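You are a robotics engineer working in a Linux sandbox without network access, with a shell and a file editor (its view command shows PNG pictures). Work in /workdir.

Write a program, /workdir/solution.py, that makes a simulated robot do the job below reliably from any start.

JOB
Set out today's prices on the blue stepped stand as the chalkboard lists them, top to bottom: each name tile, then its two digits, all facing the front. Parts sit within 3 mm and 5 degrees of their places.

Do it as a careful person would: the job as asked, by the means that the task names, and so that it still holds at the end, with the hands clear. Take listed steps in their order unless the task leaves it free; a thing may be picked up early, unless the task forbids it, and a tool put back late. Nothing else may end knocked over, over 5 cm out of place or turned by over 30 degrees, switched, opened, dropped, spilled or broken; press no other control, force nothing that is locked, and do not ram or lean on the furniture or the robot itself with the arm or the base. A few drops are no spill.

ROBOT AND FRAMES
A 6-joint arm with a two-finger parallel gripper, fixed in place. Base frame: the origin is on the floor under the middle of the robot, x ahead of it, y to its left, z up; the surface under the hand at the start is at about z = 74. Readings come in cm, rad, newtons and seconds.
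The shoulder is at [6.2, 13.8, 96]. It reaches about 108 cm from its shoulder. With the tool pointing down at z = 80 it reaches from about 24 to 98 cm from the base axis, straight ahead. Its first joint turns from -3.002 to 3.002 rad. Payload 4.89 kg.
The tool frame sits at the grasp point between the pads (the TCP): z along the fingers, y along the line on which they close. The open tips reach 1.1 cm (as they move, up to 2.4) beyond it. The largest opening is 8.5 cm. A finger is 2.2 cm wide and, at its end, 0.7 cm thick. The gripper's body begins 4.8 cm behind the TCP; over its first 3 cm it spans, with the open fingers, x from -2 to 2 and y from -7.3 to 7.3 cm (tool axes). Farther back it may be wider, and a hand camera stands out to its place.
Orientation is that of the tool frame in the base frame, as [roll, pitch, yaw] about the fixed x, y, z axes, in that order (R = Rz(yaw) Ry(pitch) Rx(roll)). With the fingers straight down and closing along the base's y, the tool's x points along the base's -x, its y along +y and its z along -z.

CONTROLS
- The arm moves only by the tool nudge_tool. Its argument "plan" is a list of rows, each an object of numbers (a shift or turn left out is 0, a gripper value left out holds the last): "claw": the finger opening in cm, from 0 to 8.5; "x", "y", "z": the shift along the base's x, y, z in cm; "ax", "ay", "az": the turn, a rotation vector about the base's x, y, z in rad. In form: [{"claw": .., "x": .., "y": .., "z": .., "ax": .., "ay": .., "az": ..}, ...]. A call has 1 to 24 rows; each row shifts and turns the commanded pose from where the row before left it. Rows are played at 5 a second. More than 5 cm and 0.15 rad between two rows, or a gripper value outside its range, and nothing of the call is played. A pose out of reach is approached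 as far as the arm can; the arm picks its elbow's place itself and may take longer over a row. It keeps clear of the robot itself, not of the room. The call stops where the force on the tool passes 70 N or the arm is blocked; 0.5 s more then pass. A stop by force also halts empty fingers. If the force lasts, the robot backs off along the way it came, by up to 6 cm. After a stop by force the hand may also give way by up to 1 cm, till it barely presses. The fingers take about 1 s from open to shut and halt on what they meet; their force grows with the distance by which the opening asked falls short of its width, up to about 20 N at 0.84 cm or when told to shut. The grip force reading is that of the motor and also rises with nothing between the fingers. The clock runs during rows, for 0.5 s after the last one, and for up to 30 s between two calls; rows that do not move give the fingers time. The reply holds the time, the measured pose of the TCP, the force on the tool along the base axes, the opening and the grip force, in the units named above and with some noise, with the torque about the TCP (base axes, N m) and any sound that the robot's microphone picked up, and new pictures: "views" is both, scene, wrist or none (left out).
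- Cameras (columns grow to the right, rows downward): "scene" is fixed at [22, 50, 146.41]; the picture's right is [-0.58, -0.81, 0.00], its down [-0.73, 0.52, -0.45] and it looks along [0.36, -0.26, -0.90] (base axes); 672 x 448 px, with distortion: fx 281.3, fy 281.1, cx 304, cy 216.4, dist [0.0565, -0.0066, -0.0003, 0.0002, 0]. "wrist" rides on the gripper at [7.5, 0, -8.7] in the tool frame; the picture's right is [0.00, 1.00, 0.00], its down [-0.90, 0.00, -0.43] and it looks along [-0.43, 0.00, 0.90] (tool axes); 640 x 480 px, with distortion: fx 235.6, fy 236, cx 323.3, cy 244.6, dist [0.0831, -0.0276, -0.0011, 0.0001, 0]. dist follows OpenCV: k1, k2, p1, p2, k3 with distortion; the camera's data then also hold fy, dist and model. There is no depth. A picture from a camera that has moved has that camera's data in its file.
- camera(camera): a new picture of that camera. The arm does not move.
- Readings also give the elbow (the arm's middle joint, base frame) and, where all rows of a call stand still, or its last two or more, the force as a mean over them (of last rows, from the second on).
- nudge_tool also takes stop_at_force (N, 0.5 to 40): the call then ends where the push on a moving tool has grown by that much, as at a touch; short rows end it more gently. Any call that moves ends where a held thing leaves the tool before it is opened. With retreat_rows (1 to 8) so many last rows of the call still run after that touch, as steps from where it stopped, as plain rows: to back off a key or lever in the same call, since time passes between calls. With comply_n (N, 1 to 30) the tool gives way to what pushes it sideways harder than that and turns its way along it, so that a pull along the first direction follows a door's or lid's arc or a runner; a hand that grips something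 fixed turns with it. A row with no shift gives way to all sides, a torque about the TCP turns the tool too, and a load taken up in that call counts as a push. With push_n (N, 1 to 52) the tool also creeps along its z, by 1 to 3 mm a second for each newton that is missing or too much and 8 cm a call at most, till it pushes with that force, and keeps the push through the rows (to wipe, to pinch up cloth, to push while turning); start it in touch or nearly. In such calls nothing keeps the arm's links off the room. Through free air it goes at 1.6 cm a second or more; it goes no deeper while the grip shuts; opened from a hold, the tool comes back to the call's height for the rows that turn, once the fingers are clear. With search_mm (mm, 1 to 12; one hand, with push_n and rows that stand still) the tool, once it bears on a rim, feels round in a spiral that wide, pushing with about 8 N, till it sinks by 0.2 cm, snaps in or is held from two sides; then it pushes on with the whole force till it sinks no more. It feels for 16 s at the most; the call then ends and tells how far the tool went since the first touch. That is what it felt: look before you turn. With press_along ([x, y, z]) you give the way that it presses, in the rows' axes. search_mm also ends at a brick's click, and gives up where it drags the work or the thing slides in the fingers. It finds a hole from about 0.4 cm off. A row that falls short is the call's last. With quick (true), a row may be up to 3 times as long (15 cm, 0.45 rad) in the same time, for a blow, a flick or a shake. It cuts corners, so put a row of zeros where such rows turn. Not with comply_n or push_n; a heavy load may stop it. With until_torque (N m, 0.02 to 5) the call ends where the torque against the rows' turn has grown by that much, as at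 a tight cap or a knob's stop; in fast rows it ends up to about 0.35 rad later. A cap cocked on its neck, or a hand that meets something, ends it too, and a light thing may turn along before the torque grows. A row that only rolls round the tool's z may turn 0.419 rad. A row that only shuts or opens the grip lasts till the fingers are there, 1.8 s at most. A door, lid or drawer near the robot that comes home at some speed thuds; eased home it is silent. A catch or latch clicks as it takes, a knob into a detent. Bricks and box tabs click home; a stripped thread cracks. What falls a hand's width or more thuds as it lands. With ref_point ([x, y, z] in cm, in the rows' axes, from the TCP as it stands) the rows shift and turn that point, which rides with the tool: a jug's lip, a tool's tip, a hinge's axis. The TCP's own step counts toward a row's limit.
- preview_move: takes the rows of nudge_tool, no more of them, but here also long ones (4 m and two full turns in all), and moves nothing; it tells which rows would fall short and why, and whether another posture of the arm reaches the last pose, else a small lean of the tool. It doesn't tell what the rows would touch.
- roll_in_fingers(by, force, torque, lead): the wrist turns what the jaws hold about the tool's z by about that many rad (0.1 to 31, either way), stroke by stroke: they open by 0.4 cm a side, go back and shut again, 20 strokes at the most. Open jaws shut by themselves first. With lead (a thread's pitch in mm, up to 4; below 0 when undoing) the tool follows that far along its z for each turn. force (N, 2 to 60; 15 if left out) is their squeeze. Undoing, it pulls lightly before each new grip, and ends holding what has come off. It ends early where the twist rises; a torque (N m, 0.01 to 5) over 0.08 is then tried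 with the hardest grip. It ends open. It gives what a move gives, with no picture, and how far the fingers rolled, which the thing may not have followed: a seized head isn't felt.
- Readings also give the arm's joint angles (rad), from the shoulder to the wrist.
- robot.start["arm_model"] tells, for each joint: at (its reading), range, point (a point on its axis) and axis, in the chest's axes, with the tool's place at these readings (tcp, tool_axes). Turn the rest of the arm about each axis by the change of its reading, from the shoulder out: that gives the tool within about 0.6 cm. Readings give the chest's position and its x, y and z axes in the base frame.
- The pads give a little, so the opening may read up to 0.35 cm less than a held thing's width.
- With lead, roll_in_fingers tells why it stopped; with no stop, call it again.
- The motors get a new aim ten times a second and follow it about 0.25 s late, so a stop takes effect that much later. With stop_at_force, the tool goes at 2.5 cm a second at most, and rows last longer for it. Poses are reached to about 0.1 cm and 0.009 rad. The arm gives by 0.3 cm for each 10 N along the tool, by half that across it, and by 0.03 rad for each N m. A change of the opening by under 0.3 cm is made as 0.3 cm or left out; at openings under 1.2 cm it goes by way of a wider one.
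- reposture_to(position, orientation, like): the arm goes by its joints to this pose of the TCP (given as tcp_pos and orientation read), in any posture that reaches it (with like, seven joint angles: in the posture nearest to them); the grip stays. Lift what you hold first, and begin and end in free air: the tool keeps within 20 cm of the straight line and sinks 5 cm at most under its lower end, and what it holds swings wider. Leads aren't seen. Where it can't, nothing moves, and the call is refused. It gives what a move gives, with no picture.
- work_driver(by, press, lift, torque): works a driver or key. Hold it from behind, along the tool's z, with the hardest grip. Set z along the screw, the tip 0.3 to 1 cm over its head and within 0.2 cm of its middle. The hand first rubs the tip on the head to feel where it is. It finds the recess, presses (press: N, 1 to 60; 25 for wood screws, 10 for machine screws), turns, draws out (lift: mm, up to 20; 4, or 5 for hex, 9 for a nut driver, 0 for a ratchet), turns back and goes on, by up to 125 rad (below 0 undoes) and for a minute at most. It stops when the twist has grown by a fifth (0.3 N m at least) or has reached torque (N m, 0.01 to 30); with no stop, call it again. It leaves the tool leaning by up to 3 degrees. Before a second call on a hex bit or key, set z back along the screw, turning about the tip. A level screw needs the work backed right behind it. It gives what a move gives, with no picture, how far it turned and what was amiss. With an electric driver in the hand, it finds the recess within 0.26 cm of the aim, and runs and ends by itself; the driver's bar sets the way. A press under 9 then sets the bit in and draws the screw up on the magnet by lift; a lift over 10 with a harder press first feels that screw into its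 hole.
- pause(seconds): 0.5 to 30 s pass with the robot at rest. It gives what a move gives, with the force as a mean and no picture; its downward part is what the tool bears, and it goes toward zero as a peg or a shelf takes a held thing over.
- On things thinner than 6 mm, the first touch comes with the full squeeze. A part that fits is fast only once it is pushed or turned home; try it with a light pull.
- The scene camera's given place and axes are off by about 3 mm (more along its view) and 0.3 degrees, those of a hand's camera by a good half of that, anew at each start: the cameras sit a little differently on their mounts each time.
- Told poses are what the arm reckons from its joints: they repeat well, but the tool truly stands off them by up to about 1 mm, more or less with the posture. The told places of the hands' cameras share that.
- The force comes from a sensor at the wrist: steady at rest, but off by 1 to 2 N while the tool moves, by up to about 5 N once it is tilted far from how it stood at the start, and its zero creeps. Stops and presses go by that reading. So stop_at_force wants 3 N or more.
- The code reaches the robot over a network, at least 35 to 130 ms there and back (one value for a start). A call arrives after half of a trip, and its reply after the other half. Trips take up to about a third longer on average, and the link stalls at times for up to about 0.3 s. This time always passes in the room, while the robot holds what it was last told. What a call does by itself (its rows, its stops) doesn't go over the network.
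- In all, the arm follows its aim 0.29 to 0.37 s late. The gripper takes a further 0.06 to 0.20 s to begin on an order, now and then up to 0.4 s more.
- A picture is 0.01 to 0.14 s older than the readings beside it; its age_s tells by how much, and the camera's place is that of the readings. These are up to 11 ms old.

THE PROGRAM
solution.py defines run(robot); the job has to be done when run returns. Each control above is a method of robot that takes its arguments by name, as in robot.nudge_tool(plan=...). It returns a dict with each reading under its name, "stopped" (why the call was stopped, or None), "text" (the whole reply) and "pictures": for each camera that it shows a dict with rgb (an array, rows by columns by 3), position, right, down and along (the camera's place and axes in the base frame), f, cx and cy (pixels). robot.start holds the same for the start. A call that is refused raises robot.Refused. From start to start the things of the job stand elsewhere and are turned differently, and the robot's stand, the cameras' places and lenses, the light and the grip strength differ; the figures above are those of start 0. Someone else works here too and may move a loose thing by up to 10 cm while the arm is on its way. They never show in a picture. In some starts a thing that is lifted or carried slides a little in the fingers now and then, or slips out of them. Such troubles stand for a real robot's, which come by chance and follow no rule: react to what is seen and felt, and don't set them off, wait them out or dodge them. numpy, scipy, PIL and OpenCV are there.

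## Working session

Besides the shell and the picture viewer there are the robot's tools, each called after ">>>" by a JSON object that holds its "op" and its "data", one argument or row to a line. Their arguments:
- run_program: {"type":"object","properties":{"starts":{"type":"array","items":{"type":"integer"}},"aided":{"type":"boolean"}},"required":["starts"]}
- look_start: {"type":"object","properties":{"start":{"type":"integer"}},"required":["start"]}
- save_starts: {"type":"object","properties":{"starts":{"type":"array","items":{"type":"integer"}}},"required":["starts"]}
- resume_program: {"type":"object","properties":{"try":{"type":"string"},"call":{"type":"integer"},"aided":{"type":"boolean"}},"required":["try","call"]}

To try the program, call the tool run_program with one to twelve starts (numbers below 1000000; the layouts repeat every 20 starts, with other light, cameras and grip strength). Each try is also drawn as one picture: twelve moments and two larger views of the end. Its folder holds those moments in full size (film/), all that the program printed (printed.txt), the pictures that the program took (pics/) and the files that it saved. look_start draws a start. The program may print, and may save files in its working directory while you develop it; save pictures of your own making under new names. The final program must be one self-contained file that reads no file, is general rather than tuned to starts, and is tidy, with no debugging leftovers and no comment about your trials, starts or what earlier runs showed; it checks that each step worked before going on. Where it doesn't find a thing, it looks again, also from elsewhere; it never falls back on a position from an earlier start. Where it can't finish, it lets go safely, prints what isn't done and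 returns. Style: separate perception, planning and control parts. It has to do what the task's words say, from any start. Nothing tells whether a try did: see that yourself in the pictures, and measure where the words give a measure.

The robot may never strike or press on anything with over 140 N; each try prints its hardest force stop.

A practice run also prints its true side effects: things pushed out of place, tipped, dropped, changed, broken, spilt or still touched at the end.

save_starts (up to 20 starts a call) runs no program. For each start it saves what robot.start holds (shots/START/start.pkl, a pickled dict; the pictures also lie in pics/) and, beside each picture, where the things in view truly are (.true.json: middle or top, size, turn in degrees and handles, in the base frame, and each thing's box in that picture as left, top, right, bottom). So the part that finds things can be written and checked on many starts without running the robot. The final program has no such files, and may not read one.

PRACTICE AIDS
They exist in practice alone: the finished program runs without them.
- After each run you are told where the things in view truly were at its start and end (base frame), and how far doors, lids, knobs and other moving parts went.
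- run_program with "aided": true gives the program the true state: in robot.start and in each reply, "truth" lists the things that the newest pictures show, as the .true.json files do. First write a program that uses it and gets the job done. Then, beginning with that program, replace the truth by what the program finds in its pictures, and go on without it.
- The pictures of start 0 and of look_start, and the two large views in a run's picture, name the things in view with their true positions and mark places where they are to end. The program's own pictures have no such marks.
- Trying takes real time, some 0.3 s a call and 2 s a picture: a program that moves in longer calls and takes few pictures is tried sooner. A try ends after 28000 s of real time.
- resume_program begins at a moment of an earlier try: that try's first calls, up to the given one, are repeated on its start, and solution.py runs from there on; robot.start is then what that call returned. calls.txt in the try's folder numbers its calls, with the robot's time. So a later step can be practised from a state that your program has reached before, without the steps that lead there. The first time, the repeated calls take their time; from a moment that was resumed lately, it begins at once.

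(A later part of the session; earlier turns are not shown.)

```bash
        yield self.arm.look_at(place, [(heading, 1.35, 30)])
        yield self.arm.look_at(place, [(heading + side, 1.0, 32) for side in (-1.6, 1.6)])
        yield self.overview()
        yield self.overview(0.7) + self.overview(-0.7) + [self.arm.scene_view()]

    def examine(self, tile, place):
        """Find how a tile lies near this place, and which way round. False if it is not there."""
        heading, views = np.arctan2(place[1], place[0]), []
        for sides in ((0.0, -1.2, 1.2), (2.3, -2.3)):
            views += self.arm.look_at(place, [(heading + side, 1.1, 23) for side in sides])
            fit = solve_tile(views, tile, self.world, place) if len(views) > 1 else None
            if fit is None or fit.fill < 0.1:
                return False
            if fit.good and tile.box(fit.pose).gaps(self.world.boxes(tile))[0] > -0.45:
                tile.pose = settled(fit.pose, tile.half)
                self.read_tile(tile, views)
                return True
        return False

    def read_tile(self, tile, views):
        """Settle which way round a tile is, looking at each face in turn while its print is unseen."""
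        tile.pose, tile.up_known = orient_tile(views, tile, tile.pose, self.world)
        for back in (tile.pose[:3, 1], -tile.pose[:3, 1]):
            if not tile.up_known and abs(back[2]) < 0.8:
                wish = (np.arctan2(back[1], back[0]), 0.8, 21)
                views = views + self.arm.look_at(tile.pose[:3, 3], [wish])
                tile.pose, tile.up_known = orient_tile(views, tile, tile.pose, self.world)

    def shows_print(self, tile, views):
        return ink_likeness(tile_ink(views, tile, tile.pose, self.world), tile.print) > 0.6

    def inspect(self):
        """Look over the stand and the spare tiles; mislay each that is not seen as it should be."""
        world = self.world
        groups = [([tile for tile in world.others() if tile.slot], world.stand, STAND_MIDDLE)]
        groups += [([tile for tile in world.others() if not tile.slot and tile.kind == kind],
                    rack, (0, 0, 3.4)) for kind, rack in world.racks.items()]
        for tiles, frame, middle in groups:
            facing = yaw_of(frame) + QUARTER
            views = self.arm.look_at(carry(frame, middle), [(facing + side, 0.85, 27) for side in (-0.4, 0.4)])
            for tile in tiles if views else ():
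                if not (self.confirm(tile, views) and self.shows_print(tile, views)):
                    tile.mislay(tile.pose[:3, 3])
E
cat > src/90_job.py <<'E'


# =============================================================================================
# Control: handling the tiles
# =============================================================================================

CARRY_Z = TABLE_Z + RACK_FLOOR + TILE_HIGH + 2.3    # a carried tile's foot clears the racks' tiles
MOVES_PER_TILE, TRIES_PER_SLOT, ROUNDS = 12, 4, 3


class Setter:
    """Brings tiles to their goals."""

    def __init__(self, arm, planner, surveyor, world):
        self.arm, self.planner, self.surveyor, self.world = arm, planner, surveyor, world

    def bring(self, tile):
        """Get a tile to its goal from wherever and however it lies."""
        for _ in range(MOVES_PER_TILE):
            if tile.pose is None and not self.surveyor.find_again(tile):
                return
            if tile.stands_at(self.world.goal(tile)):
                return
            move = self.planner.next_move(tile)
            if move is None:
                return
            if self.take(tile, move):
                self.set_down(tile, move)

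    def take(self, tile, move):
        """Grip and lift a tile. Where that fails, the tile counts as mislaid."""
        arm, place = self.arm, tile.pose[:3, 3]
        if not (arm.go(shifted(tile.pose @ move.grip, (0, 0, -HOVER)), move.opening)
                and self.surveyor.confirm(tile, [arm.look()])):
            tile.mislay(place)
            return False
        tool = tile.pose @ move.grip
        lift = max(CARRY_Z - lowest_point(tile.pose, tile.half), 3.0)
        tile.mislay(place)
        arm.home_in(shifted(tool, (0, 0, -3.0)))
        arm.follow([tool], stride=0.4, stop_at_force=5)
        if apart(arm.pose, tool) < 0.4:
            arm.set_fingers(0)
        if not arm.holds(move.width) or apart(arm.pose, tool) > 0.6:
            self.let_go(move.opening)
            return False
        arm.load = tile.box(np.linalg.inv(move.grip))
        arm.follow([raised(tool, 2.5), self.planner.lifted(tool, tool[2, 3] + lift)], stride=2.5)
        return True

    def let_go(self, opening):
        self.arm.set_fingers(opening)
        self.arm.load = Boxes()
        self.arm.follow([shifted(self.arm.aim, (0, 0, -HOVER))], stride=2.0)

    def set_down(self, tile, move):
        """Stand the held tile where the move says or, failing that, on the bare table."""
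        arm = self.arm
        for attempt in range(2 * TRIES_PER_SLOT):
            if not arm.holds(move.width):
                break
            if attempt == TRIES_PER_SLOT or not self.planner.can_set(tile, move):
                move.spot = self.planner.parking_spot(tile, move, arm.aim)
                if move.spot is None:
                    break
            if self.try_to_set(tile, move, attempt):
                self.release(tile, move)
                return
        tile.mislay(np.r_[arm.pose[:2, 3], TABLE_Z + 3.0])
        if arm.holds(move.width):
            self.abandon(move.opening)
        else:
            arm.load = Boxes()
            arm.follow([self.planner.lifted(arm.aim, arm.aim[2, 3] + 3.0)])

    def try_to_set(self, tile, move, attempt):
        """Lower the held tile. True if it is then seen to stand right; else it is raised again."""
        arm, world, surveyor = self.arm, self.world, self.surveyor
        to_slot = move.spot is None and tile.slot is not None
        target = move.target(tile, world)
        if not arm.go(raised(target @ move.grip, OVER + 0.5 * attempt), to_slot=to_slot and not attempt):
            return False
        seen = surveyor.check_grip(tile, move)
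        if not arm.holds(move.width) or not self.planner.can_set(tile, move) or (to_slot and not seen):
            return False
        if to_slot:
            stand = surveyor.check_stand()
            if stand is None:
                surveyor.find_stand_again()
                return False
            target = seated_pose(stand, *tile.slot)
        tool = target @ move.grip
        if self.lower(tool, 0.0 if move.spot is not None else SLOT_DEEP, feel=attempt > 0):
            seen = surveyor.check_grip(tile, move)
            if arm.holds(move.width) and (seen or not to_slot) and agree(arm.pose @ np.linalg.inv(move.grip), target, 0.4, 5):
                return True
        if arm.holds(move.width):
            arm.follow([raised(arm.aim, 2.5)], stride=1.0)
        return False

    def lower(self, tool, depth, feel):
        """Go down by touch, through a rim `depth` higher if there is one. True if it got down."""
        arm = self.arm

        def height():
            return arm.pose[2, 3] - tool[2, 3]

        if not arm.home_in(raised(tool, depth + 0.6)):
            return False
        if depth:
            arm.follow([raised(tool, depth - 0.6)], stride=0.2, stop_at_force=3.5)
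            if height() > depth - 0.4 and feel and arm.opening > 1.0:
                arm.feel_for_slot()
            if height() > depth - 0.4:
                return False
        arm.follow([raised(arm.aim, -height() - 0.2)], stride=0.2, stop_at_force=5 if depth else 3.5)
        return height() < 0.4

    def release(self, tile, move):
        """Let go of a tile that stands, and look whether it stays so."""
        self.let_go(move.width + RELEASE if move.spot is None else move.opening)
        tile.pose = move.target(tile, self.world)
        if not self.surveyor.confirm(tile, [self.arm.look()]):
            tile.mislay(tile.pose[:3, 3])
        elif not tile.up_known:
            self.surveyor.read_tile(tile, [])

    def abandon(self, opening):
        """Lower what the hand holds till it touches, on the bare table if it can, and let go."""
        arm = self.arm
        arm.go(make_pose((*carry(self.world.stand, (6, -14, 0))[:2], CARRY_Z + 10), arm.aim[:3, :3]))
        arm.follow([raised(arm.aim, TABLE_Z - arm.aim[2, 3])], stride=0.3, stop_at_force=3.5)
        self.let_go(opening)


# =============================================================================================
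# The job
# =============================================================================================

def undone(world):
    """The tiles that are not as they should be: those for the stand in order, then upset spares."""
    listed = sorted((tile for tile in world.tiles if tile.slot),
                    key=lambda tile: (-tile.slot[0], tile.slot[1]))
    return ([tile for tile in listed if not tile.stands_at(world.goal(tile))]
            + [tile for tile in world.tiles
               if not tile.slot and (tile.pose is None or tile.pose[2, 2] < 0.95)])


def describe(tile):
    if tile.slot is None:
        return f"a spare {tile.kind} tile is not back in its rack"
    part = ("name", "first digit", "second digit")[tile.slot[1]]
    return f"the {part} of line {STEPS - tile.slot[0]} is not in its slot"


def run(robot):
    world = World()
    planner = Planner(Kinematics(robot.start), world)
    arm = Arm(robot, planner)
    surveyor = Surveyor(arm, world)
    setter = Setter(arm, planner, surveyor, world)
    problems = []
    try:
        surveyor.survey()
        for _ in range(ROUNDS):
            for tile in undone(world):
                setter.bring(tile)
            surveyor.inspect()
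            if not undone(world):
                break
    except (NotDone, robot.Refused) as trouble:
        problems.append(str(trouble))
        if len(arm.load.poses):
            setter.abandon(arm.opening + 1.0)
    arm.go(planner.kinematics.rest_tool)
    problems += [describe(tile) for tile in undone(world)]
    print("Not done: " + "; ".join(problems) if problems else "The prices are set out.")
E
cat > dev/wrap.py <<'E'


# ------------------------------------------------------------------ development wrapper
import pickle as _pk, inspect as _ins, contextlib as _ctx, traceback as _tb, time as _time, functools as _ft
_DROPS = DROPS_HERE
_S = {}
def _ps(p): return None if p is None else f'({p[0,3]:.2f},{p[1,3]:.2f},{p[2,3]:.2f},y{np.degrees(yaw_of(p)):.1f},up{np.round(p[2,:3],2).tolist()})'
def _tag():
    names=[f.function for f in _ins.stack(0)][2:]
    return '/'.join(n for n in names[::-1] if n not in('run','_run','w','play','follow','shoot','look','keep','nudge_tool','<module>','<listcomp>','main','runpy') and not n.startswith('_'))
def _tn(t): return f'{t.kind[0]}{_S["world"].tiles.index(t)}{t.slot}'
class Spy:
    def __init__(s,robot): s.r=robot; s.start=robot.start; s.Refused=robot.Refused; s.log=[]; s.last=robot.start; s.keep(robot.start,{})
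    def keep(s,r,kw):
        q={k:v for k,v in r.items() if k!='pictures'}
        q['pictures']={k:{a:b for a,b in p.items() if a!='rgb'} for k,p in r.get('pictures',{}).items()}
        q['tag']=_tag() or 'start'; q['kw']=kw; s.log.append(q); s.last=r
        if q['pictures'] and 'world' in _S:
            w=_S['world'];q['world']=dict(stand=w.stand,board=w.board,racks=dict(w.racks),tiles=[(t.pose,t.up_known) for t in w.tiles],mount=_S['arm'].mount if 'arm' in _S else None,cur=_S.get('cur'),grip=_S['move'].grip if _S.get('move') else None)
        if r.get('stopped'): print(f'    [{len(s.log)-1}] STOP',q['tag'][-40:],r['clock'],r['stopped'][:70],r['tcp_pos'],r['wrist_force'],r['width'])
        return r
    def nudge_tool(s,**kw):
        if _DROPS and _S.get('drop') and ('try_to_set/go' in _tag() or _tag().endswith('take') and 'stop_at_force' not in kw and len(_S['arm'].load.poses)) :
            n=_S['drop']-len(kw['plan'])
            if n<=0:
                k=max(_S['drop']-1,0);plan=kw['plan'];_S['drop']=0
                if k: s.keep(s.r.nudge_tool(plan=plan[:k]),dict(plan=plan[:k]))
                print('    DEV opens the fingers at',s.last['tcp_pos'])
                rows=[dict(plan[k],claw=min(8.5,s.last['width']+1.5))]+plan[k+1:k+3]
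                s.keep(s.r.nudge_tool(plan=rows),dict(plan=rows))
                r=s.keep(s.r.nudge_tool(plan=[dict(z=2.)]),dict(plan=[dict(z=2.)]));r['stopped']='dev drop';return r
            _S['drop']=n
        return s.keep(s.r.nudge_tool(**kw),kw)
    def camera(s,**kw): return s.keep(s.r.camera(**kw),kw)
def _log(owner,name,fmt):
    g=globals();f=getattr(owner,name) if owner else g[name]
    def w(*a,**k):
        t=_time.process_time();r=f(*a,**k)
        m=fmt(a,r)
        if m: print(f'  [{len(_S["spy"].log)-1}] {name}',m,f'{_time.process_time()-t:.1f}s' if _time.process_time()-t>.5 else '',flush=True)
        return r
    setattr(owner,name,w) if owner else g.__setitem__(name,w)
def _fit(f): return f'share {f.share:.2f} n{f.matched} fill {f.fill:.2f}'+('' if f.good else ' BAD')
def _d(a,b):
    d=np.linalg.inv(a)@b;return f'd {np.round(d[:3,3]*10,1).tolist()}mm {np.round(np.degrees(Rotation.from_matrix(d[:3,:3]).as_rotvec()),1).tolist()}deg'
_log(None,'track_tile',lambda a,r:f'{_ins.stack(0)[3].function}/{_ins.stack(0)[2].function} {_tn(a[1])} {_fit(r)} {_d(a[2],r.pose)}')
_log(None,'solve_tile',lambda a,r:f'{_tn(a[1])} {len(a[0])} views {_fit(r)} {_ps(r.pose)} gap {a[1].box(r.pose).gaps(a[2].boxes(a[1]))[0]:.2f}')
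_log(None,'stray_places',lambda a,r:str([(round(s,2),p.round().tolist()) for s,p in r]))
_log(None,'orient_tile',lambda a,r:f'{_ps(r[0])} {r[1]} {[round(ink_likeness(tile_ink(a[0],a[1],a[2]@h,a[3]),a[1].print),2) for h in HALF_TURNS]}')
_log(None,'fit_stand',lambda a,r:f'{_fit(r)} {_d(a[1],r.pose)}'+('' if r.mount is None else f' {_ps(r.pose)} mount {r.mount.round(3).tolist()}'))
_log(None,'fit_board',lambda a,r:f'{_fit(r)} {_ps(r.pose)}')
_log(None,'fit_rack',lambda a,r:f'{a[1]} {len(a[0])} views {_fit(r)} {_ps(r.pose)} {_d(a[2],r.pose)}')
_log(None,'search_pose',lambda a,r:f'{_ins.stack(0)[2].function} {r[0]:.2f} {_ps(r[1])}' if a[7]<.5 else '')
_log(None,'linear_sum_assignment',lambda a,r:f'costs {a[0][r].round(2).tolist()} cols {r[1].tolist()} next {[round(float(min(c for c in row if c>v+1e-9)),2) if (row>v).any() else 0 for row,v in zip(a[0],a[0][r])]}')
_log(None,'read_board',lambda a,r:'' if r else 'NONE')
_log(Planner,'route',lambda a,r:'' if r else f'NONE {_ps(a[1])} {_ps(a[2])}')
_log(Planner,'vantage',lambda a,r:'' if r is not None else f'NONE {a[1].round(1)} {a[2:5]}')
_log(Planner,'can_set',lambda a,r:'' if r or _ins.stack(0)[2].function=='direct_move' else 'NO')
_log(Planner,'parking_spot',lambda a,r:str(_ps(r)))
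_log(Surveyor,'shows_print',lambda a,r:(lambda l:f'{_tn(a[1])} {l:.2f}' if l<.8 else '')(ink_likeness(tile_ink(a[2],a[1],a[1].pose,a[0].world),a[1].print)))
_log(Arm,'home_in',lambda a,r:f'{_d(a[1],a[0].pose)}' if _ins.stack(0)[2].function=='lower' else '')
_log(Setter,'lower',lambda a,r:f'{"ok" if r else "FAILED"} {_d(a[1],a[0].arm.pose)} F {a[0].arm.reply["wrist_force"]}')
_log(Arm,'feel_for_slot',lambda a,r:a[0].reply['text'].split('\n')[-1][:120])
_rng=np.random.default_rng(int(_time.time()))
def _nm(a,r):
    t=a[1];_S['cur']=_S['world'].tiles.index(t);_S['move']=r
    if _DROPS and r is not None and r.spot is None and t not in _S.setdefault('dropped',[]) and _rng.random()<_DROPS[0]:
        _S['dropped'].append(t);_S['drop']=int(_rng.integers(*_DROPS[1:]))
    else: _S['drop']=0
    return f'MOVE {_tn(t)} t={_S["spy"].last["clock"]} from {_ps(t.pose)} known {t.up_known} '+('NONE' if r is None else f'w{r.width:.1f} o{r.opening:.1f} side {r.grip[0,0]:.1f} tilt {np.degrees(tilt_of(t.pose@r.grip)):.0f} to {_ps(r.spot)}')
_log(Planner,'next_move',_nm)
_si=Setter.__init__
def _init(s,arm,planner,surveyor,world): _S.update(arm=arm,world=world);_si(s,arm,planner,surveyor,world)
Setter.__init__=_init
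_run=run
def run(robot):
    spy=_S['spy']=Spy(robot)
    with open('out.txt','w') as o, _ctx.redirect_stdout(o):
        try: _run(spy)
        except Exception: print('CRASH',_tb.format_exc())
        finally:
            w=_S['world'];print('END clock',spy.last['clock'],'calls',len(spy.log))
            _pk.dump(spy.log,open('log.pkl','wb'))
            _pk.dump(dict(stand=w.stand,board=w.board,racks=w.racks,backdrop=w.backdrop,mount=_S['arm'].mount,tiles=[dict(t.__dict__,paint=None if t.paint is None else t.paint.astype(np.float32)) for t in w.tiles]),open('world.pkl','wb'))
    print(''.join(open('out.txt').readlines()[-2:])[:400])
E
cat > dev/mk.sh <<'E'
#!/bin/bash
# usage: mk.sh final | mk.sh None | mk.sh "(chance, first row, last row)"
cd /workdir
if [ "$1" = final ]; then cat src/*.py > solution.py; else (cat src/*.py; sed "s/DROPS_HERE/$1/" dev/wrap.py) > solution.py; fi
python -c "import ast;ast.parse(open('solution.py').read())" && python -m pyflakes solution.py 2>/dev/null | head
E
chmod +x dev/mk.sh; dev/mk.sh None; python dev/t20.py | head -3; python dev/t22.py | grep -cE "X|r1|r2|\(0,0\) .\(0,0\)"
```

```text
0 0.8 [] [(1, 3, 6, 1), (3, 5, 0, 1), (3, 5, 0, -1), (3, 5, 0, 1)]
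1 0.7 [] [(3, 5, 0, 1), (3, 5, 0, 1)]
2 0.7 [] [(1, 5, 0, 1), (3, 5, 0, 1), (3, 5, 0, 1), (3, 5, 0, 1)]
4
```

>>> {"op": "run_program", "data": {
  "starts": [0]
}}

```text
start 0: the program ran to its end; ended at 1535 s after 740 calls; force stops 0; side effects: none; picture: runs/009_start0/film.png
truly, at the start (base frame, cm): lime name tile middle [35.7, 71.3, 77.4], turned -54.0 degrees; orange name tile middle [43.3, 60.7, 77.4], turned -54.0 degrees; tomato name tile middle [41.4, 75.3, 77.4], turned -54.0 degrees; onion name tile middle [49.0, 64.8, 77.4], turned -54.0 degrees; cassava name tile middle [54.7, 68.8, 77.4], turned -54.0 degrees; number five tile middle [54.7, 9.0, 77.4], turned -14.0 degrees; number three tile middle [61.1, 7.4, 77.4], turned -14.0 degrees; number zero tile middle [67.4, 5.7, 77.4], turned -14.0 degrees; number eight tile middle [73.8, 4.1, 77.4], turned -14.0 degrees; number two tile middle [56.4, 15.8, 77.4], turned -14.0 degrees; number five tile middle [62.8, 14.2, 77.4], turned -14.0 degrees; number seven tile middle [69.2, 12.5, 77.4], turned -14.0 degrees; number eight tile middle [75.6, 10.9, 77.4], turned -14.0 degrees; number four tile middle [64.5, 20.9, 77.4], turned -14.0 degrees; number five tile middle [70.9, 19.3, 77.4], turned -14.0 degrees; number one tile middle [58.2, 22.6, 77.4], turned -14.0 degrees
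truly, at the end (base frame, cm): lime name tile middle [51.3, 45.9, 82.8], turned -45.0 degrees; orange name tile middle [45.1, 39.7, 78.4], turned -45.0 degrees; tomato name tile middle [57.6, 52.2, 87.2], turned -45.0 degrees; onion name tile middle [48.2, 42.8, 80.6], turned -45.0 degrees; cassava name tile middle [54.4, 49.1, 85.0], turned -45.0 degrees; number five tile middle [54.1, 37.1, 80.6], turned -45.0 degrees; number three tile middle [50.9, 33.9, 78.4], turned -45.0 degrees; number zero tile middle [60.4, 36.9, 82.8], turned -45.0 degrees; number eight tile middle [63.4, 46.3, 87.2], turned -45.0 degrees; number two tile middle [63.5, 40.1, 85.0], turned -45.0 degrees; number five tile middle [66.6, 43.1, 87.2], turned -45.0 degrees; number seven tile middle [57.2, 40.2, 82.8], turned -45.0 degrees; number eight tile middle [57.2, 33.8, 80.6], turned -45.0 degrees; number four tile middle [60.2, 43.3, 85.0], turned -45.0 degrees; number five tile middle [54.2, 30.7, 78.4], turned -45.0 degrees; number one tile middle [58.2, 22.6, 77.4], turned -14.0 degrees
Not done: the name of line 1 is not in its slot; the name of line 2 is not in its slot; the second digit of line 2 is not in its slot; the first digit of line 4 is not in its slot; the first digit of line 5 is not in its slot
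END clock 1535.2 calls 741
```

```bash
cd /workdir && d=$(ls -d runs/* | tail -1); echo $d; cut -c1-200 $d/out.txt | head -90; python dev/t22.py | grep -E "X|r1|r2|\(0,0\) .\(0,0\)" | tr '|' '\n' | grep -E "X|r1|r2|\(0,0\) .\(0,0\)"
```

```text
runs/009_start0
  [0] search_pose find_stand 0.94 (45.00,39.60,77.00,y-43.0,up[-0.0, 0.0, 1.0]) 
  [6] search_pose find_stand 0.82 (44.60,39.40,77.00,y-43.0,up[-0.0, 0.0, 1.0]) 
  [6] search_pose find_board 1.17 (90.35,37.05,89.85,y-52.0,up[-0.0, 0.0, 1.0]) 
  [6] search_pose find_rack 0.70 (45.89,69.91,74.00,y-54.1,up[-0.0, 0.0, 1.0]) 
  [6] search_pose find_rack 0.92 (65.49,13.91,74.00,y-14.8,up[-0.0, 0.0, 1.0]) 
  [6] fit_board share 0.80 n205 fill 1.00 (89.89,36.50,89.90,y-50.8,up[-0.0, 0.0, 1.0]) 
  [12] search_pose centre_stand 1.26 (45.00,39.80,77.00,y-45.0,up[-0.0, 0.0, 1.0]) 
  [12] fit_stand share 0.97 n1642 fill 1.00 d [1.8, 0.5, 0.0]mm [0.0, 0.0, -0.0]deg (45.16,39.71,77.00,y-45.0,up[0.0, 0.0, 1.0]) mount [-0.136, 0.083, 0.088, -0.002, -0.0, -0.001] 
  [16] fit_board share 0.92 n474 fill 1.00 (90.20,36.57,89.86,y-51.3,up[-0.0, 0.0, 1.0]) 
  [22] search_pose find_rack 0.80 (45.79,70.01,74.00,y-53.4,up[-0.0, 0.0, 1.0]) 
  [22] fit_rack name 3 views share 0.78 n1072 fill 1.00 (45.24,70.01,74.00,y-54.6,up[0.0, 0.0, 1.0]) d [-3.3, -4.3, 0.0]mm [0.0, 0.0, -1.2]deg 
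  [28] search_pose find_rack 0.92 (65.74,12.76,74.00,y-14.1,up[-0.0, 0.0, 1.0]) 
  [28] fit_rack digit 3 views share 0.51 n1021 fill 1.00 (65.98,13.14,74.00,y-14.4,up[0.0, 0.0, 1.0]) d [1.5, 4.3, 0.0]mm [0.0, 0.0, -0.3]deg 
  [28] linear_sum_assignment costs [0.3, 0.22, 0.28, 0.24, 0.29] cols [3, 4, 0, 5, 1] next [0.76, 0.59, 0.71, 0.85, 0.81] 
  [28] linear_sum_assignment costs [0.29, 0.43, 0.41, 0.17, 0.28, 0.18, 0.11, 0.18, 0.26, 0.37] cols [3, 8, 0, 10, 7, 6, 5, 1, 9, 4] next [0.73, 0.83, 0.46, 0.22, 0.82, 0.63, 1.11, 0.89, 0.58, 0.41] 
  [28] next_move MOVE n1(4, 0) t=50.9 from (41.47,75.31,77.40,y-54.6,up[0.0, 0.0, 1.0]) known True w1.4 o3.4 side 1.0 tilt 0 to None 
  [30] track_tile take/confirm n1(4, 0) share 0.84 n65 fill 1.00 d [-0.1, 0.2, 0.0]mm [0.0, 0.0, 0.1]deg 
  [39] track_tile try_to_set/check_grip n1(4, 0) share 0.77 n59 fill 0.98 d [0.3, -0.3, 0.5]mm [0.1, -0.3, 0.0]deg 
  [39] fit_stand share 0.94 n233 fill 1.00 d [0.2, -0.1, 0.0]mm [0.0, 0.0, -0.1]deg 
  [40] home_in d [0.0, 0.2, 0.1]mm [-0.1, 0.1, -0.0]deg 
    [42] STOP bring/set_down/try_to_set/lower 78.9 stopped in row 5: the force on the tool changed by as much as was aske [57.68, 52.15, 90.49] [0.3, -0.1, 0.7] 1.4
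  [42] lower ok d [0.1, -0.2, -0.4]mm [-0.2, 0.3, -0.0]deg F [0.3, -0.1, 0.7] 
  [43] track_tile try_to_set/check_grip n1(4, 0) share 0.65 n43 fill 0.99 d [-0.2, 0.1, -0.3]mm [0.1, 0.0, 0.1]deg 
  [46] track_tile release/confirm n1(4, 0) share 0.85 n56 fill 0.99 d [-0.4, -0.1, 0.0]mm [0.0, 0.0, 0.4]deg 
  [46] next_move MOVE d15(4, 1) t=83.5 from (73.83,3.90,77.40,y-14.4,up[0.0, 0.0, 1.0]) known True w1.4 o3.4 side -1.0 tilt 0 to None 
  [48] track_tile take/confirm d15(4, 1) share 0.84 n46 fill 1.00 d [-0.5, 0.7, 0.0]mm [0.0, 0.0, -2.2]deg 
  [57] track_tile try_to_set/check_grip d15(4, 1) share 0.78 n43 fill 0.96 d [0.7, -0.1, -0.5]mm [0.1, -0.8, -0.1]deg 
  [57] fit_stand share 0.93 n213 fill 1.00 d [-0.1, -0.1, -0.3]mm [0.0, 0.0, -0.0]deg 
  [61] home_in d [0.4, -0.5, 0.1]mm [-0.1, -0.3, 0.2]deg 
  [63] lower ok d [0.2, 0.1, -0.0]mm [-0.1, -0.5, 0.2]deg F [-0.3, 0.0, 2.9] 
  [64] track_tile try_to_set/check_grip d15(4, 1) share 0.71 n30 fill 0.86 d [0.6, -0.3, 0.6]mm [0.3, 0.5, -0.2]deg 
  [67] track_tile release/confirm d15(4, 1) share 0.77 n34 fill 0.93 d [0.8, -0.3, 0.0]mm [0.0, 0.0, -1.1]deg 
  [67] next_move MOVE d10(4, 2) t=117.5 from (62.79,13.96,77.40,y-14.4,up[0.0, 0.0, 1.0]) known True w1.4 o3.4 side 1.0 tilt 0 to None 
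  [70] track_tile take/confirm d10(4, 2) share 1.00 n55 fill 1.00 d [0.1, 1.3, 0.0]mm [0.0, 0.0, 0.1]deg 
  [79] track_tile try_to_set/check_grip d10(4, 2) share 0.78 n43 fill 1.00 d [-0.6, -0.1, -0.9]mm [-0.0, -1.3, 0.0]deg 
  [79] fit_stand share 0.99 n159 fill 1.00 d [-0.1, -0.0, 0.0]mm [0.0, 0.0, 0.0]deg 
  [83] home_in d [-0.2, -0.1, -0.3]mm [-0.1, -0.2, 0.0]deg 
  [85] lower ok d [0.1, -0.5, 1.3]mm [-0.1, -0.1, 0.0]deg F [0.1, -0.9, 0.9] 
  [86] track_tile try_to_set/check_grip d10(4, 2) share 0.74 n31 fill 1.00 d [-0.7, -0.2, 1.1]mm [0.1, 4.8, 0.1]deg 
  [89] track_tile release/confirm d10(4, 2) share 0.91 n40 fill 0.97 d [-0.2, -0.2, 0.0]mm [0.0, 0.0, 0.0]deg 
  [89] next_move MOVE n5(3, 0) t=153.6 from (54.71,68.78,77.40,y-54.6,up[0.0, 0.0, 1.0]) known True w1.4 o3.4 side 1.0 tilt 0 to None 
  [91] track_tile take/confirm n5(3, 0) share 0.70 n54 fill 1.00 d [-0.0, 0.3, 0.0]mm [0.0, 0.0, -0.3]deg 
  [100] track_tile try_to_set/check_grip n5(3, 0) share 0.74 n57 fill 0.97 d [0.1, 0.1, -0.1]mm [0.0, -0.6, 0.0]deg 
  [100] fit_stand share 0.92 n196 fill 1.00 d [0.2, 0.2, -0.3]mm [0.0, 0.0, -0.1]deg 
  [104] home_in d [-0.7, -0.2, -0.4]mm [0.1, 0.3, -0.1]deg 
    [106] STOP bring/set_down/try_to_set/lower 181.0 stopped in row 6: the force on the tool changed by as much as was aske [54.48, 49.05, 88.32] [0.4, -0.5, 0.9] 1.4
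  [106] lower ok d [-0.9, 0.2, -0.4]mm [0.0, 0.5, -0.1]deg F [0.4, -0.5, 0.9] 
  [107] track_tile try_to_set/check_grip n5(3, 0) share 0.69 n44 fill 0.92 d [-1.2, -0.6, -1.2]mm [-0.1, 1.4, 0.1]deg 
  [110] track_tile release/confirm n5(3, 0) share 0.82 n54 fill 1.00 d [-0.7, -0.2, 0.0]mm [0.0, 0.0, 0.1]deg 
  [110] next_move MOVE d11(3, 1) t=186.0 from (64.53,20.74,77.40,y-14.4,up[0.0, 0.0, 1.0]) known True w1.4 o3.4 side 1.0 tilt 0 to None 
  [112] track_tile take/confirm d11(3, 1) share 0.98 n54 fill 0.93 d [-0.0, 1.3, 0.0]mm [0.0, 0.0, -0.1]deg 
  [121] track_tile try_to_set/check_grip d11(3, 1) share 0.78 n43 fill 1.00 d [0.8, -0.0, 0.8]mm [0.1, -0.6, 0.0]deg 
  [121] fit_stand share 0.96 n163 fill 1.00 d [-0.1, -0.1, -0.0]mm [0.0, 0.0, 0.0]deg 
  [125] home_in d [0.5, 0.4, 0.3]mm [0.0, -0.2, 0.3]deg 
  [127] lower ok d [0.4, -0.1, -0.4]mm [-0.1, -0.1, 0.3]deg F [-0.8, -0.6, 4.6] 
  [128] track_tile try_to_set/check_grip d11(3, 1) share 0.62 n26 fill 1.00 d [-1.3, -0.3, -0.1]mm [0.1, 3.8, -0.0]deg 
  [131] track_tile release/confirm d11(3, 1) share 0.95 n42 fill 1.00 d [-0.7, -0.3, 0.0]mm [0.0, 0.0, -0.4]deg 
  [131] next_move MOVE d7(3, 2) t=217.5 from (56.39,15.60,77.40,y-14.4,up[0.0, 0.0, 1.0]) known True w1.4 o3.4 side 1.0 tilt 0 to None 
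  [133] track_tile take/confirm d7(3, 2) share 1.00 n55 fill 1.00 d [-0.0, 1.3, 0.0]mm [0.0, 0.0, -0.1]deg 
  [142] track_tile try_to_set/check_grip d7(3, 2) share 0.78 n43 fill 1.00 d [-0.3, -0.1, 0.3]mm [0.1, -0.9, 0.1]deg 
  [142] fit_stand share 0.97 n111 fill 1.00 d [-0.4, -0.1, -0.1]mm [0.0, 0.0, 0.0]deg 
  [143] home_in d [0.2, 0.1, 0.3]mm [0.0, -0.0, 0.1]deg 
    [145] STOP bring/set_down/try_to_set/lower 240.1 stopped in row 6: the force on the tool changed by as much as was aske [63.63, 39.98, 88.33] [-0.5, 0.0, -0.4] 1.4
  [145] lower ok d [0.2, -0.5, -0.7]mm [0.1, -0.0, 0.1]deg F [-0.5, 0.0, -0.4] 
  [146] track_tile try_to_set/check_grip d7(3, 2) share 0.71 n30 fill 1.00 d [-0.8, -0.2, -0.4]mm [0.0, 4.1, 0.0]deg 
  [149] track_tile release/confirm d7(3, 2) share 0.91 n40 fill 0.99 d [-0.9, -0.3, 0.0]mm [0.0, 0.0, 0.3]deg 
  [149] next_move MOVE n0(2, 0) t=244.9 from (35.77,71.25,77.40,y-54.6,up[0.0, 0.0, 1.0]) known True w1.4 o3.4 side 1.0 tilt 0 to None 
  [151] track_tile take/confirm n0(2, 0) share 0.86 n66 fill 0.88 d [0.2, 0.5, 0.0]mm [0.0, 0.0, -0.1]deg 
  [159] track_tile try_to_set/check_grip n0(2, 0) share 0.65 n50 fill 0.97 d [0.5, -0.3, 0.1]mm [-0.0, 0.4, 0.0]deg 
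  [159] fit_stand share 0.91 n156 fill 1.00 d [0.3, -0.3, -0.4]mm [0.0, 0.0, -0.1]deg 
  [163] home_in d [-0.4, 0.3, -0.4]mm [-0.2, -0.1, -0.4]deg 
    [165] STOP bring/set_down/try_to_set/lower 271.1 stopped in row 5: the force on the tool changed by as much as was aske [51.34, 45.93, 86.09] [0.4, -0.1, 0.2] 1.4
  [165] lower ok d [-0.0, 0.3, -0.5]mm [-0.1, -0.2, -0.4]deg F [0.4, -0.1, 0.2] 
  [166] track_tile try_to_set/check_grip n0(2, 0) share 0.69 n44 fill 0.87 d [-1.2, -0.2, -0.7]mm [0.0, 0.1, 0.1]deg 
  [169] track_tile release/confirm n0(2, 0) share 0.88 n58 fill 0.99 d [-0.6, -0.4, 0.0]mm [0.0, 0.0, 0.0]deg 
  [169] next_move MOVE d13(2, 1) t=275.7 from (69.18,12.32,77.40,y-14.4,up[0.0, 0.0, 1.0]) known True w1.4 o3.4 side 1.0 tilt 0 to None 
  [171] track_tile take/confirm d13(2, 1) share 1.00 n55 fill 1.00 d [0.1, 1.0, 0.0]mm [0.0, 0.0, -0.0]deg 
  [180] track_tile try_to_set/check_grip d13(2, 1) share 0.75 n41 fill 1.00 d [-0.3, -0.2, 1.4]mm [0.2, -0.6, 0.0]deg 
  [180] fit_stand share 0.94 n118 fill 1.00 d [-0.4, -0.3, -0.3]mm [0.0, 0.0, 0.0]deg 
  [184] home_in d [0.5, -1.0, 0.2]mm [-0.3, -0.0, -0.3]deg 
    [186] STOP bring/set_down/try_to_set/lower 301.6 stopped in row 6: the force on the tool changed by as much as was aske [57.3, 40.13, 85.98] [-0.3, -0.3, -0.1] 1.4
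  [186] lower ok d [0.6, -0.7, -0.5]mm [-0.3, 0.1, -0.3]deg F [-0.3, -0.3, -0.1] 
  [187] track_tile try_to_set/check_grip d13(2, 1) share 0.62 n26 fill 1.00 d [-1.6, -0.2, -1.1]mm [0.1, 4.1, -0.0]deg 
  [190] track_tile release/confirm d13(2, 1) share 0.86 n38 fill 0.99 d [-0.4, 0.5, 0.0]mm [0.0, 0.0, -1.0]deg 
  [190] next_move MOVE d12(2, 2) t=306.4 from (67.44,5.54,77.40,y-14.4,up[0.0, 0.0, 1.0]) known True w1.4 o3.4 side -1.0 tilt 0 to None 
  [192] track_tile take/confirm d12(2, 2) share 0.93 n51 fill 0.92 d [-0.4, 1.0, 0.0]mm [0.0, 0.0, -0.9]deg 
  [201] track_tile try_to_set/check_grip d12(2, 2) share 0.87 n48 fill 1.00 d [-0.2, 0.1, -0.4]mm [0.0, -0.5, -0.0]deg 
  [201] fit_stand share 0.91 n124 fill 1.00 d [0.3, -0.2, -0.4]mm [0.0, 0.0, -0.0]deg 
  [205] home_in d [-0.7, 0.1, -0.5]mm [0.2, -0.1, 0.1]deg 
    [206] STOP bring/set_down/try_to_set/lower 332.6 stopped in row 7: the force on the tool changed by as much as was aske [60.5, 36.8, 87.29] [-0.8, 0.0, -2.0] 1.4
 d:4 4(0,0) 4(0,0) 4(0,0) 4(0,0) 4(0,0) 4(0,0) 5.3s
 d:3 3(0,0) 3(0,0) 3(0,0) 3(0,0) 3(0,0) 3(0,0) 5.1s 
 d:3 3(0,0) 3(0,0) 3(0,0) 3(0,0) 3(0,0) 3(0,0) 5.4s 
 n:4 2(45,45) 2(0,0) r1 0(52,38) D 4.9s 
 d:3 3(0,0) 3(0,0) 3(0,0) 3(0,0) 3(0,0) 3(0,0) 4.5s
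```

```bash
cd /workdir; d=runs/009_start0; grep -n "inspect" $d/out.txt | head -1; sed -n '90,$p' $d/out.txt | grep -vE "home_in|fit_stand share 0.9|take/confirm.*share 0.[6-9]|release/confirm.*share 0.[6-9]|lower ok|STOP bring/set_down/try_to_set/lower" | cut -c1-175 | head -100
```

```text
151:  [345] track_tile inspect/confirm n0(2, 0) share 0.84 n118 fill 0.69 d [0.8, -0.0, 0.0]mm [0.0, 0.0, 0.5]deg 
  [206] lower FAILED d [0.1, 0.3, -11.9]mm [0.2, -0.0, 0.1]deg F [-0.8, 0.0, -2.0] 
  [209] track_tile try_to_set/check_grip d12(2, 2) share 0.78 n43 fill 1.00 d [-0.2, -0.1, -0.1]mm [0.1, 0.0, -0.0]deg 
  [214] track_tile try_to_set/check_grip d12(2, 2) share 0.74 n28 fill 1.00 d [0.4, -0.1, -0.1]mm [0.1, -0.1, -0.1]deg 
  [217] next_move MOVE n4(1, 0) t=347.0 from (49.01,64.72,77.40,y-54.6,up[0.0, 0.0, 1.0]) known True w1.4 o3.4 side 1.0 tilt 0 to None 
  [229] track_tile try_to_set/check_grip n4(1, 0) share 0.69 n53 fill 0.99 d [0.5, -0.1, 0.1]mm [0.2, -0.9, 0.2]deg 
  [229] fit_stand share 0.89 n119 fill 1.00 d [0.3, -0.3, -0.2]mm [0.0, 0.0, -0.1]deg 
  [236] track_tile try_to_set/check_grip n4(1, 0) share 0.64 n42 fill 1.00 d [-0.4, -0.4, -0.3]mm [-0.0, 0.1, -0.0]deg 
  [239] next_move MOVE d6(1, 1) t=382.3 from (54.65,8.82,77.40,y-14.4,up[0.0, 0.0, 1.0]) known True w1.4 o3.4 side -1.0 tilt 0 to None 
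  [250] track_tile try_to_set/check_grip d6(1, 1) share 0.85 n47 fill 1.00 d [0.7, 0.2, -1.0]mm [0.1, 0.4, -0.0]deg 
  [257] track_tile try_to_set/check_grip d6(1, 1) share 0.72 n29 fill 0.64 d [-0.1, -0.1, -0.1]mm [0.1, -1.2, -0.1]deg 
  [260] next_move MOVE d16(1, 2) t=414.7 from (75.57,10.68,77.40,y-14.4,up[0.0, 0.0, 1.0]) known True w1.4 o3.4 side 1.0 tilt 0 to None 
  [263] track_tile take/confirm d16(1, 2) share 1.00 n55 fill 1.00 d [0.2, 0.9, 0.0]mm [0.0, 0.0, 0.2]deg 
  [272] track_tile try_to_set/check_grip d16(1, 2) share 0.78 n43 fill 1.00 d [0.3, -0.3, 0.2]mm [-0.1, -1.2, 0.1]deg 
  [272] fit_stand share 1.00 n49 fill 1.00 d [-0.2, -0.1, -0.3]mm [0.0, 0.0, -0.1]deg 
  [279] track_tile try_to_set/check_grip d16(1, 2) share 0.74 n31 fill 1.00 d [-1.2, -0.0, -0.1]mm [0.2, 4.4, -0.0]deg 
  [282] next_move MOVE n3(0, 0) t=451.1 from (43.31,60.66,77.40,y-54.6,up[0.0, 0.0, 1.0]) known True w1.4 o3.4 side 1.0 tilt 0 to None 
  [291] track_tile try_to_set/check_grip n3(0, 0) share 0.71 n55 fill 0.77 d [0.6, -0.2, 0.8]mm [0.1, -0.6, -0.0]deg 
  [291] fit_stand share 0.79 n64 fill 1.00 d [0.6, -0.5, 0.1]mm [0.0, 0.0, -0.1]deg 
  [295] track_tile try_to_set/check_grip n3(0, 0) share 0.70 n45 fill 0.83 d [-1.0, -0.3, -1.0]mm [0.2, 0.6, -0.1]deg 
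  [298] next_move MOVE d9(0, 1) t=476.8 from (61.05,7.18,77.40,y-14.4,up[0.0, 0.0, 1.0]) known True w1.4 o3.4 side -1.0 tilt 0 to None 
  [309] track_tile try_to_set/check_grip d9(0, 1) share 0.84 n46 fill 0.99 d [0.3, -0.1, -0.7]mm [0.2, 0.6, -0.0]deg 
  [316] track_tile try_to_set/check_grip d9(0, 1) share 0.70 n28 fill 0.90 d [0.4, -0.2, 1.0]mm [0.1, -1.4, -0.0]deg 
  [319] next_move MOVE d14(0, 2) t=509.3 from (70.92,19.10,77.40,y-14.4,up[0.0, 0.0, 1.0]) known True w1.4 o3.4 side 1.0 tilt 0 to None 
  [331] track_tile try_to_set/check_grip d14(0, 2) share 0.71 n39 fill 1.00 d [0.1, -0.2, 0.3]mm [0.1, -0.5, -0.0]deg 
  [331] fit_stand share 0.71 n17 fill 1.00 d [0.0, -0.3, -0.1]mm [0.0, 0.0, -0.0]deg 
  [338] track_tile try_to_set/check_grip d14(0, 2) share 0.74 n31 fill 1.00 d [-1.0, -0.3, 0.2]mm [-0.1, 4.0, 0.0]deg 
  [345] track_tile inspect/confirm n0(2, 0) share 0.84 n118 fill 0.69 d [0.8, -0.0, 0.0]mm [0.0, 0.0, 0.5]deg 
  [345] track_tile inspect/confirm n1(4, 0) share 0.81 n58 fill 0.91 d [0.7, 0.6, 0.0]mm [0.0, 0.0, -0.3]deg 
  [345] track_tile inspect/confirm n3(0, 0) share 0.93 n119 fill 0.67 d [0.9, 0.2, 0.0]mm [0.0, 0.0, 0.2]deg 
  [345] track_tile inspect/confirm n4(1, 0) share 0.93 n130 fill 0.78 d [1.0, -0.3, 0.0]mm [0.0, 0.0, 0.1]deg 
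  [345] track_tile inspect/confirm n5(3, 0) share 0.69 n97 fill 0.21 BAD d [0.7, 0.4, 0.0]mm [0.0, 0.0, 0.1]deg 
  [345] track_tile inspect/confirm d6(1, 1) share 0.76 n79 fill 0.57 d [1.0, 0.4, 0.0]mm [0.0, 0.0, 0.7]deg 
  [345] shows_print d6(1, 1) 0.55 
  [345] track_tile inspect/confirm d7(3, 2) share 0.80 n71 fill 0.87 d [1.1, 1.4, 0.0]mm [0.0, 0.0, -5.9]deg 
  [345] shows_print d7(3, 2) 0.76 
  [345] track_tile inspect/confirm d9(0, 1) share 0.75 n78 fill 0.88 d [-0.8, 0.4, 0.0]mm [0.0, 0.0, 1.5]deg 
  [345] shows_print d9(0, 1) 0.61 
  [345] track_tile inspect/confirm d10(4, 2) share 0.85 n60 fill 1.00 d [0.8, 1.0, 0.0]mm [0.0, 0.0, 0.2]deg 
  [345] shows_print d10(4, 2) 0.79 
  [345] track_tile inspect/confirm d11(3, 1) share 0.71 n74 fill 0.85 d [0.3, -0.2, 0.0]mm [0.0, 0.0, -0.7]deg 
  [345] track_tile inspect/confirm d12(2, 2) share 0.69 n66 fill 0.79 d [0.2, 0.6, 0.0]mm [0.0, 0.0, -0.4]deg 
  [345] shows_print d12(2, 2) 0.80 
  [345] track_tile inspect/confirm d13(2, 1) share 0.66 n69 fill 0.82 d [0.3, 0.4, 0.0]mm [0.0, 0.0, 1.3]deg 
  [345] shows_print d13(2, 1) 0.79 
  [345] track_tile inspect/confirm d14(0, 2) share 0.74 n67 fill 0.93 d [-0.1, 0.2, 0.0]mm [0.0, 0.0, -0.3]deg 
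  [345] track_tile inspect/confirm d15(4, 1) share 0.65 n43 fill 0.94 d [-0.1, 0.1, 0.0]mm [0.0, 0.0, -0.5]deg 
  [345] shows_print d15(4, 1) 0.75 
  [345] track_tile inspect/confirm d16(1, 2) share 0.77 n74 fill 0.76 d [0.6, 0.6, 0.0]mm [0.0, 0.0, -0.6]deg 
  [349] track_tile inspect/confirm n2None share 0.84 n125 fill 0.79 d [0.6, -0.9, 0.0]mm [0.0, 0.0, -0.2]deg 
  [353] track_tile inspect/confirm d8None share 0.90 n95 fill 0.94 d [0.2, 2.5, 0.0]mm [0.0, 0.0, 1.9]deg 
  [353] track_tile inspect/confirm d17None share 0.92 n97 fill 0.92 d [0.4, 1.2, 0.0]mm [0.0, 0.0, -0.3]deg 
  [355] stray_places [(0.59, [66.0, 11.0, 76.0]), (0.51, [71.0, 11.0, 77.0]), (0.56, [74.0, 15.0, 76.0]), (0.94, [52.0, 52.0, 85.0]), (0.99, [57.0, 47.0, 85.0]), (0.47, [37.0,
  [361] solve_tile n5(3, 0) 3 views share 0.82 n127 fill 0.79 (54.64,49.16,85.08,y135.1,up[0.01, -0.09, 1.0]) gap -1.41 1.0s
  [366] solve_tile n5(3, 0) 5 views share 0.84 n265 fill 0.33 BAD (54.50,49.02,84.99,y134.7,up[0.01, -0.0, 1.0]) gap -1.47 1.6s
  [372] solve_tile n5(3, 0) 3 views share 0.87 n135 fill 0.76 (54.52,49.06,85.04,y134.6,up[-0.01, -0.04, 1.0]) gap -1.42 1.0s
  [377] solve_tile n5(3, 0) 5 views share 0.84 n247 fill 0.38 (54.51,49.05,85.01,y135.0,up[-0.01, -0.01, 1.0]) gap -1.43 1.6s
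  [383] solve_tile n5(3, 0) 3 views share 0.23 n65 fill 0.90 BAD (82.05,68.60,80.56,y131.7,up[-0.09, -0.09, 0.99]) gap 3.00 1.1s
  [383] vantage NONE [82.9 75.1 75. ] (np.float64(3.035755028420979), 1.1, 23) 2.3s
  [383] vantage NONE [82.9 75.1 75. ] (np.float64(-1.5642449715790208), 1.1, 23) 2.3s
  [383] solve_tile n5(3, 0) 3 views share 0.23 n65 fill 0.90 BAD (82.05,68.60,80.56,y131.7,up[-0.09, -0.09, 0.99]) gap 3.00 1.0s
  [389] solve_tile n5(3, 0) 3 views share 0.46 n100 fill 0.70 (46.38,74.23,76.67,y125.2,up[-0.01, -0.46, 0.89]) gap -0.77 0.9s
  [394] solve_tile n5(3, 0) 5 views share 0.42 n158 fill 0.48 (46.39,74.18,76.69,y125.5,up[0.0, -0.46, 0.89]) gap -0.73 1.6s
  [399] stray_places [(0.5, [45.0, 60.0, 77.0]), (0.51, [54.0, 67.0, 77.0]), (0.77, [73.0, 82.0, 75.0]), (0.85, [52.0, 51.0, 85.0]), (0.78, [19.0, 11.0, 75.0]), (0.61, [26.0, 
  [399] stray_places [(0.79, [89.0, 67.0, 75.0]), (0.55, [17.0, 17.0, 75.0]), (0.81, [56.0, 48.0, 85.0]), (0.94, [78.0, 78.0, 75.0]), (0.56, [45.0, 77.0, 76.0]), (0.52, [-5.0,
  [405] solve_tile n5(3, 0) 3 views share 0.40 n105 fill 0.62 (45.68,63.09,75.80,y126.9,up[0.04, 0.95, -0.31]) gap -1.09 1.1s
  [410] solve_tile n5(3, 0) 5 views share 0.31 n109 fill 0.50 BAD (44.81,64.21,75.23,y125.5,up[0.0, -1.0, 0.07]) gap -0.96 1.7s
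  [416] solve_tile n5(3, 0) 3 views share 0.37 n84 fill 0.89 BAD (47.81,72.23,77.59,y126.2,up[0.04, -0.44, 0.9]) gap -0.05 1.0s
  [421] solve_tile n5(3, 0) 5 views share 0.22 n66 fill 0.47 BAD (48.74,71.81,76.77,y125.6,up[-0.01, -0.44, 0.9]) gap -0.73 1.8s
  [427] stray_places [(0.76, [-4.0, 76.0, 75.0]), (1.0, [59.0, 47.0, 85.0]), (0.55, [42.0, 65.0, 76.0]), (0.93, [53.0, 52.0, 85.0]), (0.69, [13.0, 94.0, 75.0])] 
  [427] stray_places [(0.39, [57.0, 7.0, 77.0]), (0.36, [54.0, 11.0, 77.0]), (0.6, [55.0, 13.0, 76.0]), (0.37, [55.0, 18.0, 77.0]), (0.48, [65.0, 5.0, 77.0]), (0.44, [72.0, 4.
  [427] stray_places [(0.5, [46.0, -11.0, 75.0]), (0.6, [55.0, 13.0, 76.0]), (1.0, [52.0, 53.0, 85.0]), (1.01, [58.0, 48.0, 86.0]), (0.45, [74.0, 14.0, 76.0])] 
  [437] stray_places [(0.48, [55.0, -20.0, 75.0]), (0.47, [55.0, 13.0, 76.0]), (0.48, [43.0, 65.0, 76.0]), (0.98, [52.0, 53.0, 85.0]), (0.89, [58.0, 48.0, 85.0])] 
  [437] stray_places [(0.5, [50.0, -15.0, 75.0]), (0.41, [55.0, 17.0, 77.0]), (0.52, [55.0, 13.0, 76.0]), (0.58, [73.0, 14.0, 76.0])] 
  [437] stray_places [(0.62, [43.0, -11.0, 75.0]), (0.37, [54.0, 6.0, 76.0]), (0.61, [46.0, -14.0, 75.0]), (0.43, [64.0, 4.0, 77.0]), (0.56, [52.0, -21.0, 75.0])] 
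  [437] stray_places [(0.41, [52.0, -18.0, 75.0]), (0.79, [100.0, 57.0, 75.0]), (0.61, [44.0, -11.0, 75.0]), (0.57, [24.0, -19.0, 75.0]), (0.66, [34.0, -1.0, 75.0]), (0.53, [8
  [443] solve_tile n5(3, 0) 3 views share 0.38 n106 fill 0.41 BAD (45.58,63.29,75.72,y124.6,up[-0.02, 0.95, -0.32]) gap -1.08 1.1s
  [448] solve_tile n5(3, 0) 5 views share 0.34 n126 fill 0.30 BAD (45.40,63.82,75.43,y126.0,up[0.01, -0.95, 0.3]) gap -1.21 1.6s
  [450] stray_places [(1.22, [55.0, 37.0, 81.0]), (0.69, [103.0, 24.0, 99.0])] 
  [456] solve_tile d6(1, 1) 3 views share 0.75 n97 fill 0.77 (54.15,37.14,80.68,y135.9,up[0.05, -0.05, 1.0]) gap -1.44 1.3s
  [461] solve_tile d6(1, 1) 5 views share 0.78 n180 fill 0.71 (54.17,36.99,80.67,y135.3,up[-0.03, -0.0, 1.0]) gap -1.39 2.1s
  [467] solve_tile d6(1, 1) 3 views share 0.11 n6 fill 0.94 BAD (114.08,30.92,106.42,y77.0,up[-0.95, 0.12, 0.29]) gap 3.00 1.3s
  [467] vantage NONE [103.   23.8  98.6] (np.float64(2.526590415213165), 1.1, 23) 2.7s
  [467] vantage NONE [103.   23.8  98.6] (np.float64(-2.073409584786835), 1.1, 23) 2.7s
  [467] solve_tile d6(1, 1) 3 views share 0.11 n6 fill 0.94 BAD (114.08,30.92,106.42,y77.0,up[-0.95, 0.12, 0.29]) gap 3.00 1.2s
  [472] stray_places [(0.75, [54.0, 37.0, 80.0]), (1.12, [107.0, 54.0, 75.0])] 
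  [472] stray_places [(1.14, [53.0, 38.0, 80.0])] 
  [472] vantage NONE [107.3  53.8  74.7] (np.float64(0.46494920740189294), 1.1, 23) 2.3s
  [472] vantage NONE [107.3  53.8  74.7] (np.float64(-0.735050792598107), 1.1, 23) 2.5s
  [472] vantage NONE [107.3  53.8  74.7] (np.float64(1.664949207401893), 1.1, 23) 2.4s
  [478] stray_places [(1.0, [57.0, 37.0, 81.0])] 
  [478] stray_places [(1.08, [56.0, 37.0, 81.0])] 
  [478] stray_places [(0.88, [53.0, 40.0, 81.0]), (0.97, [55.0, 37.0, 81.0])] 
  [484] solve_tile d6(1, 1) 3 views share 0.75 n93 fill 0.87 (54.17,36.99,80.67,y134.7,up[-0.05, -0.02, 1.0]) gap -1.42 1.6s
  [489] solve_tile d6(1, 1) 5 views share 0.71 n161 fill 0.72 (54.12,37.02,80.64,y135.0,up[-0.0, 0.01, 1.0]) gap -1.37 2.3s
  [503] stray_places [] 
  [503] stray_places [] 
  [503] stray_places [(1.07, [55.0, 38.0, 81.0]), (0.72, [84.0, 50.0, 102.0])] 
  [503] stray_places [(1.01, [54.0, 39.0, 80.0])] 
  [503] stray_places [] 
  [503] stray_places [] 
```

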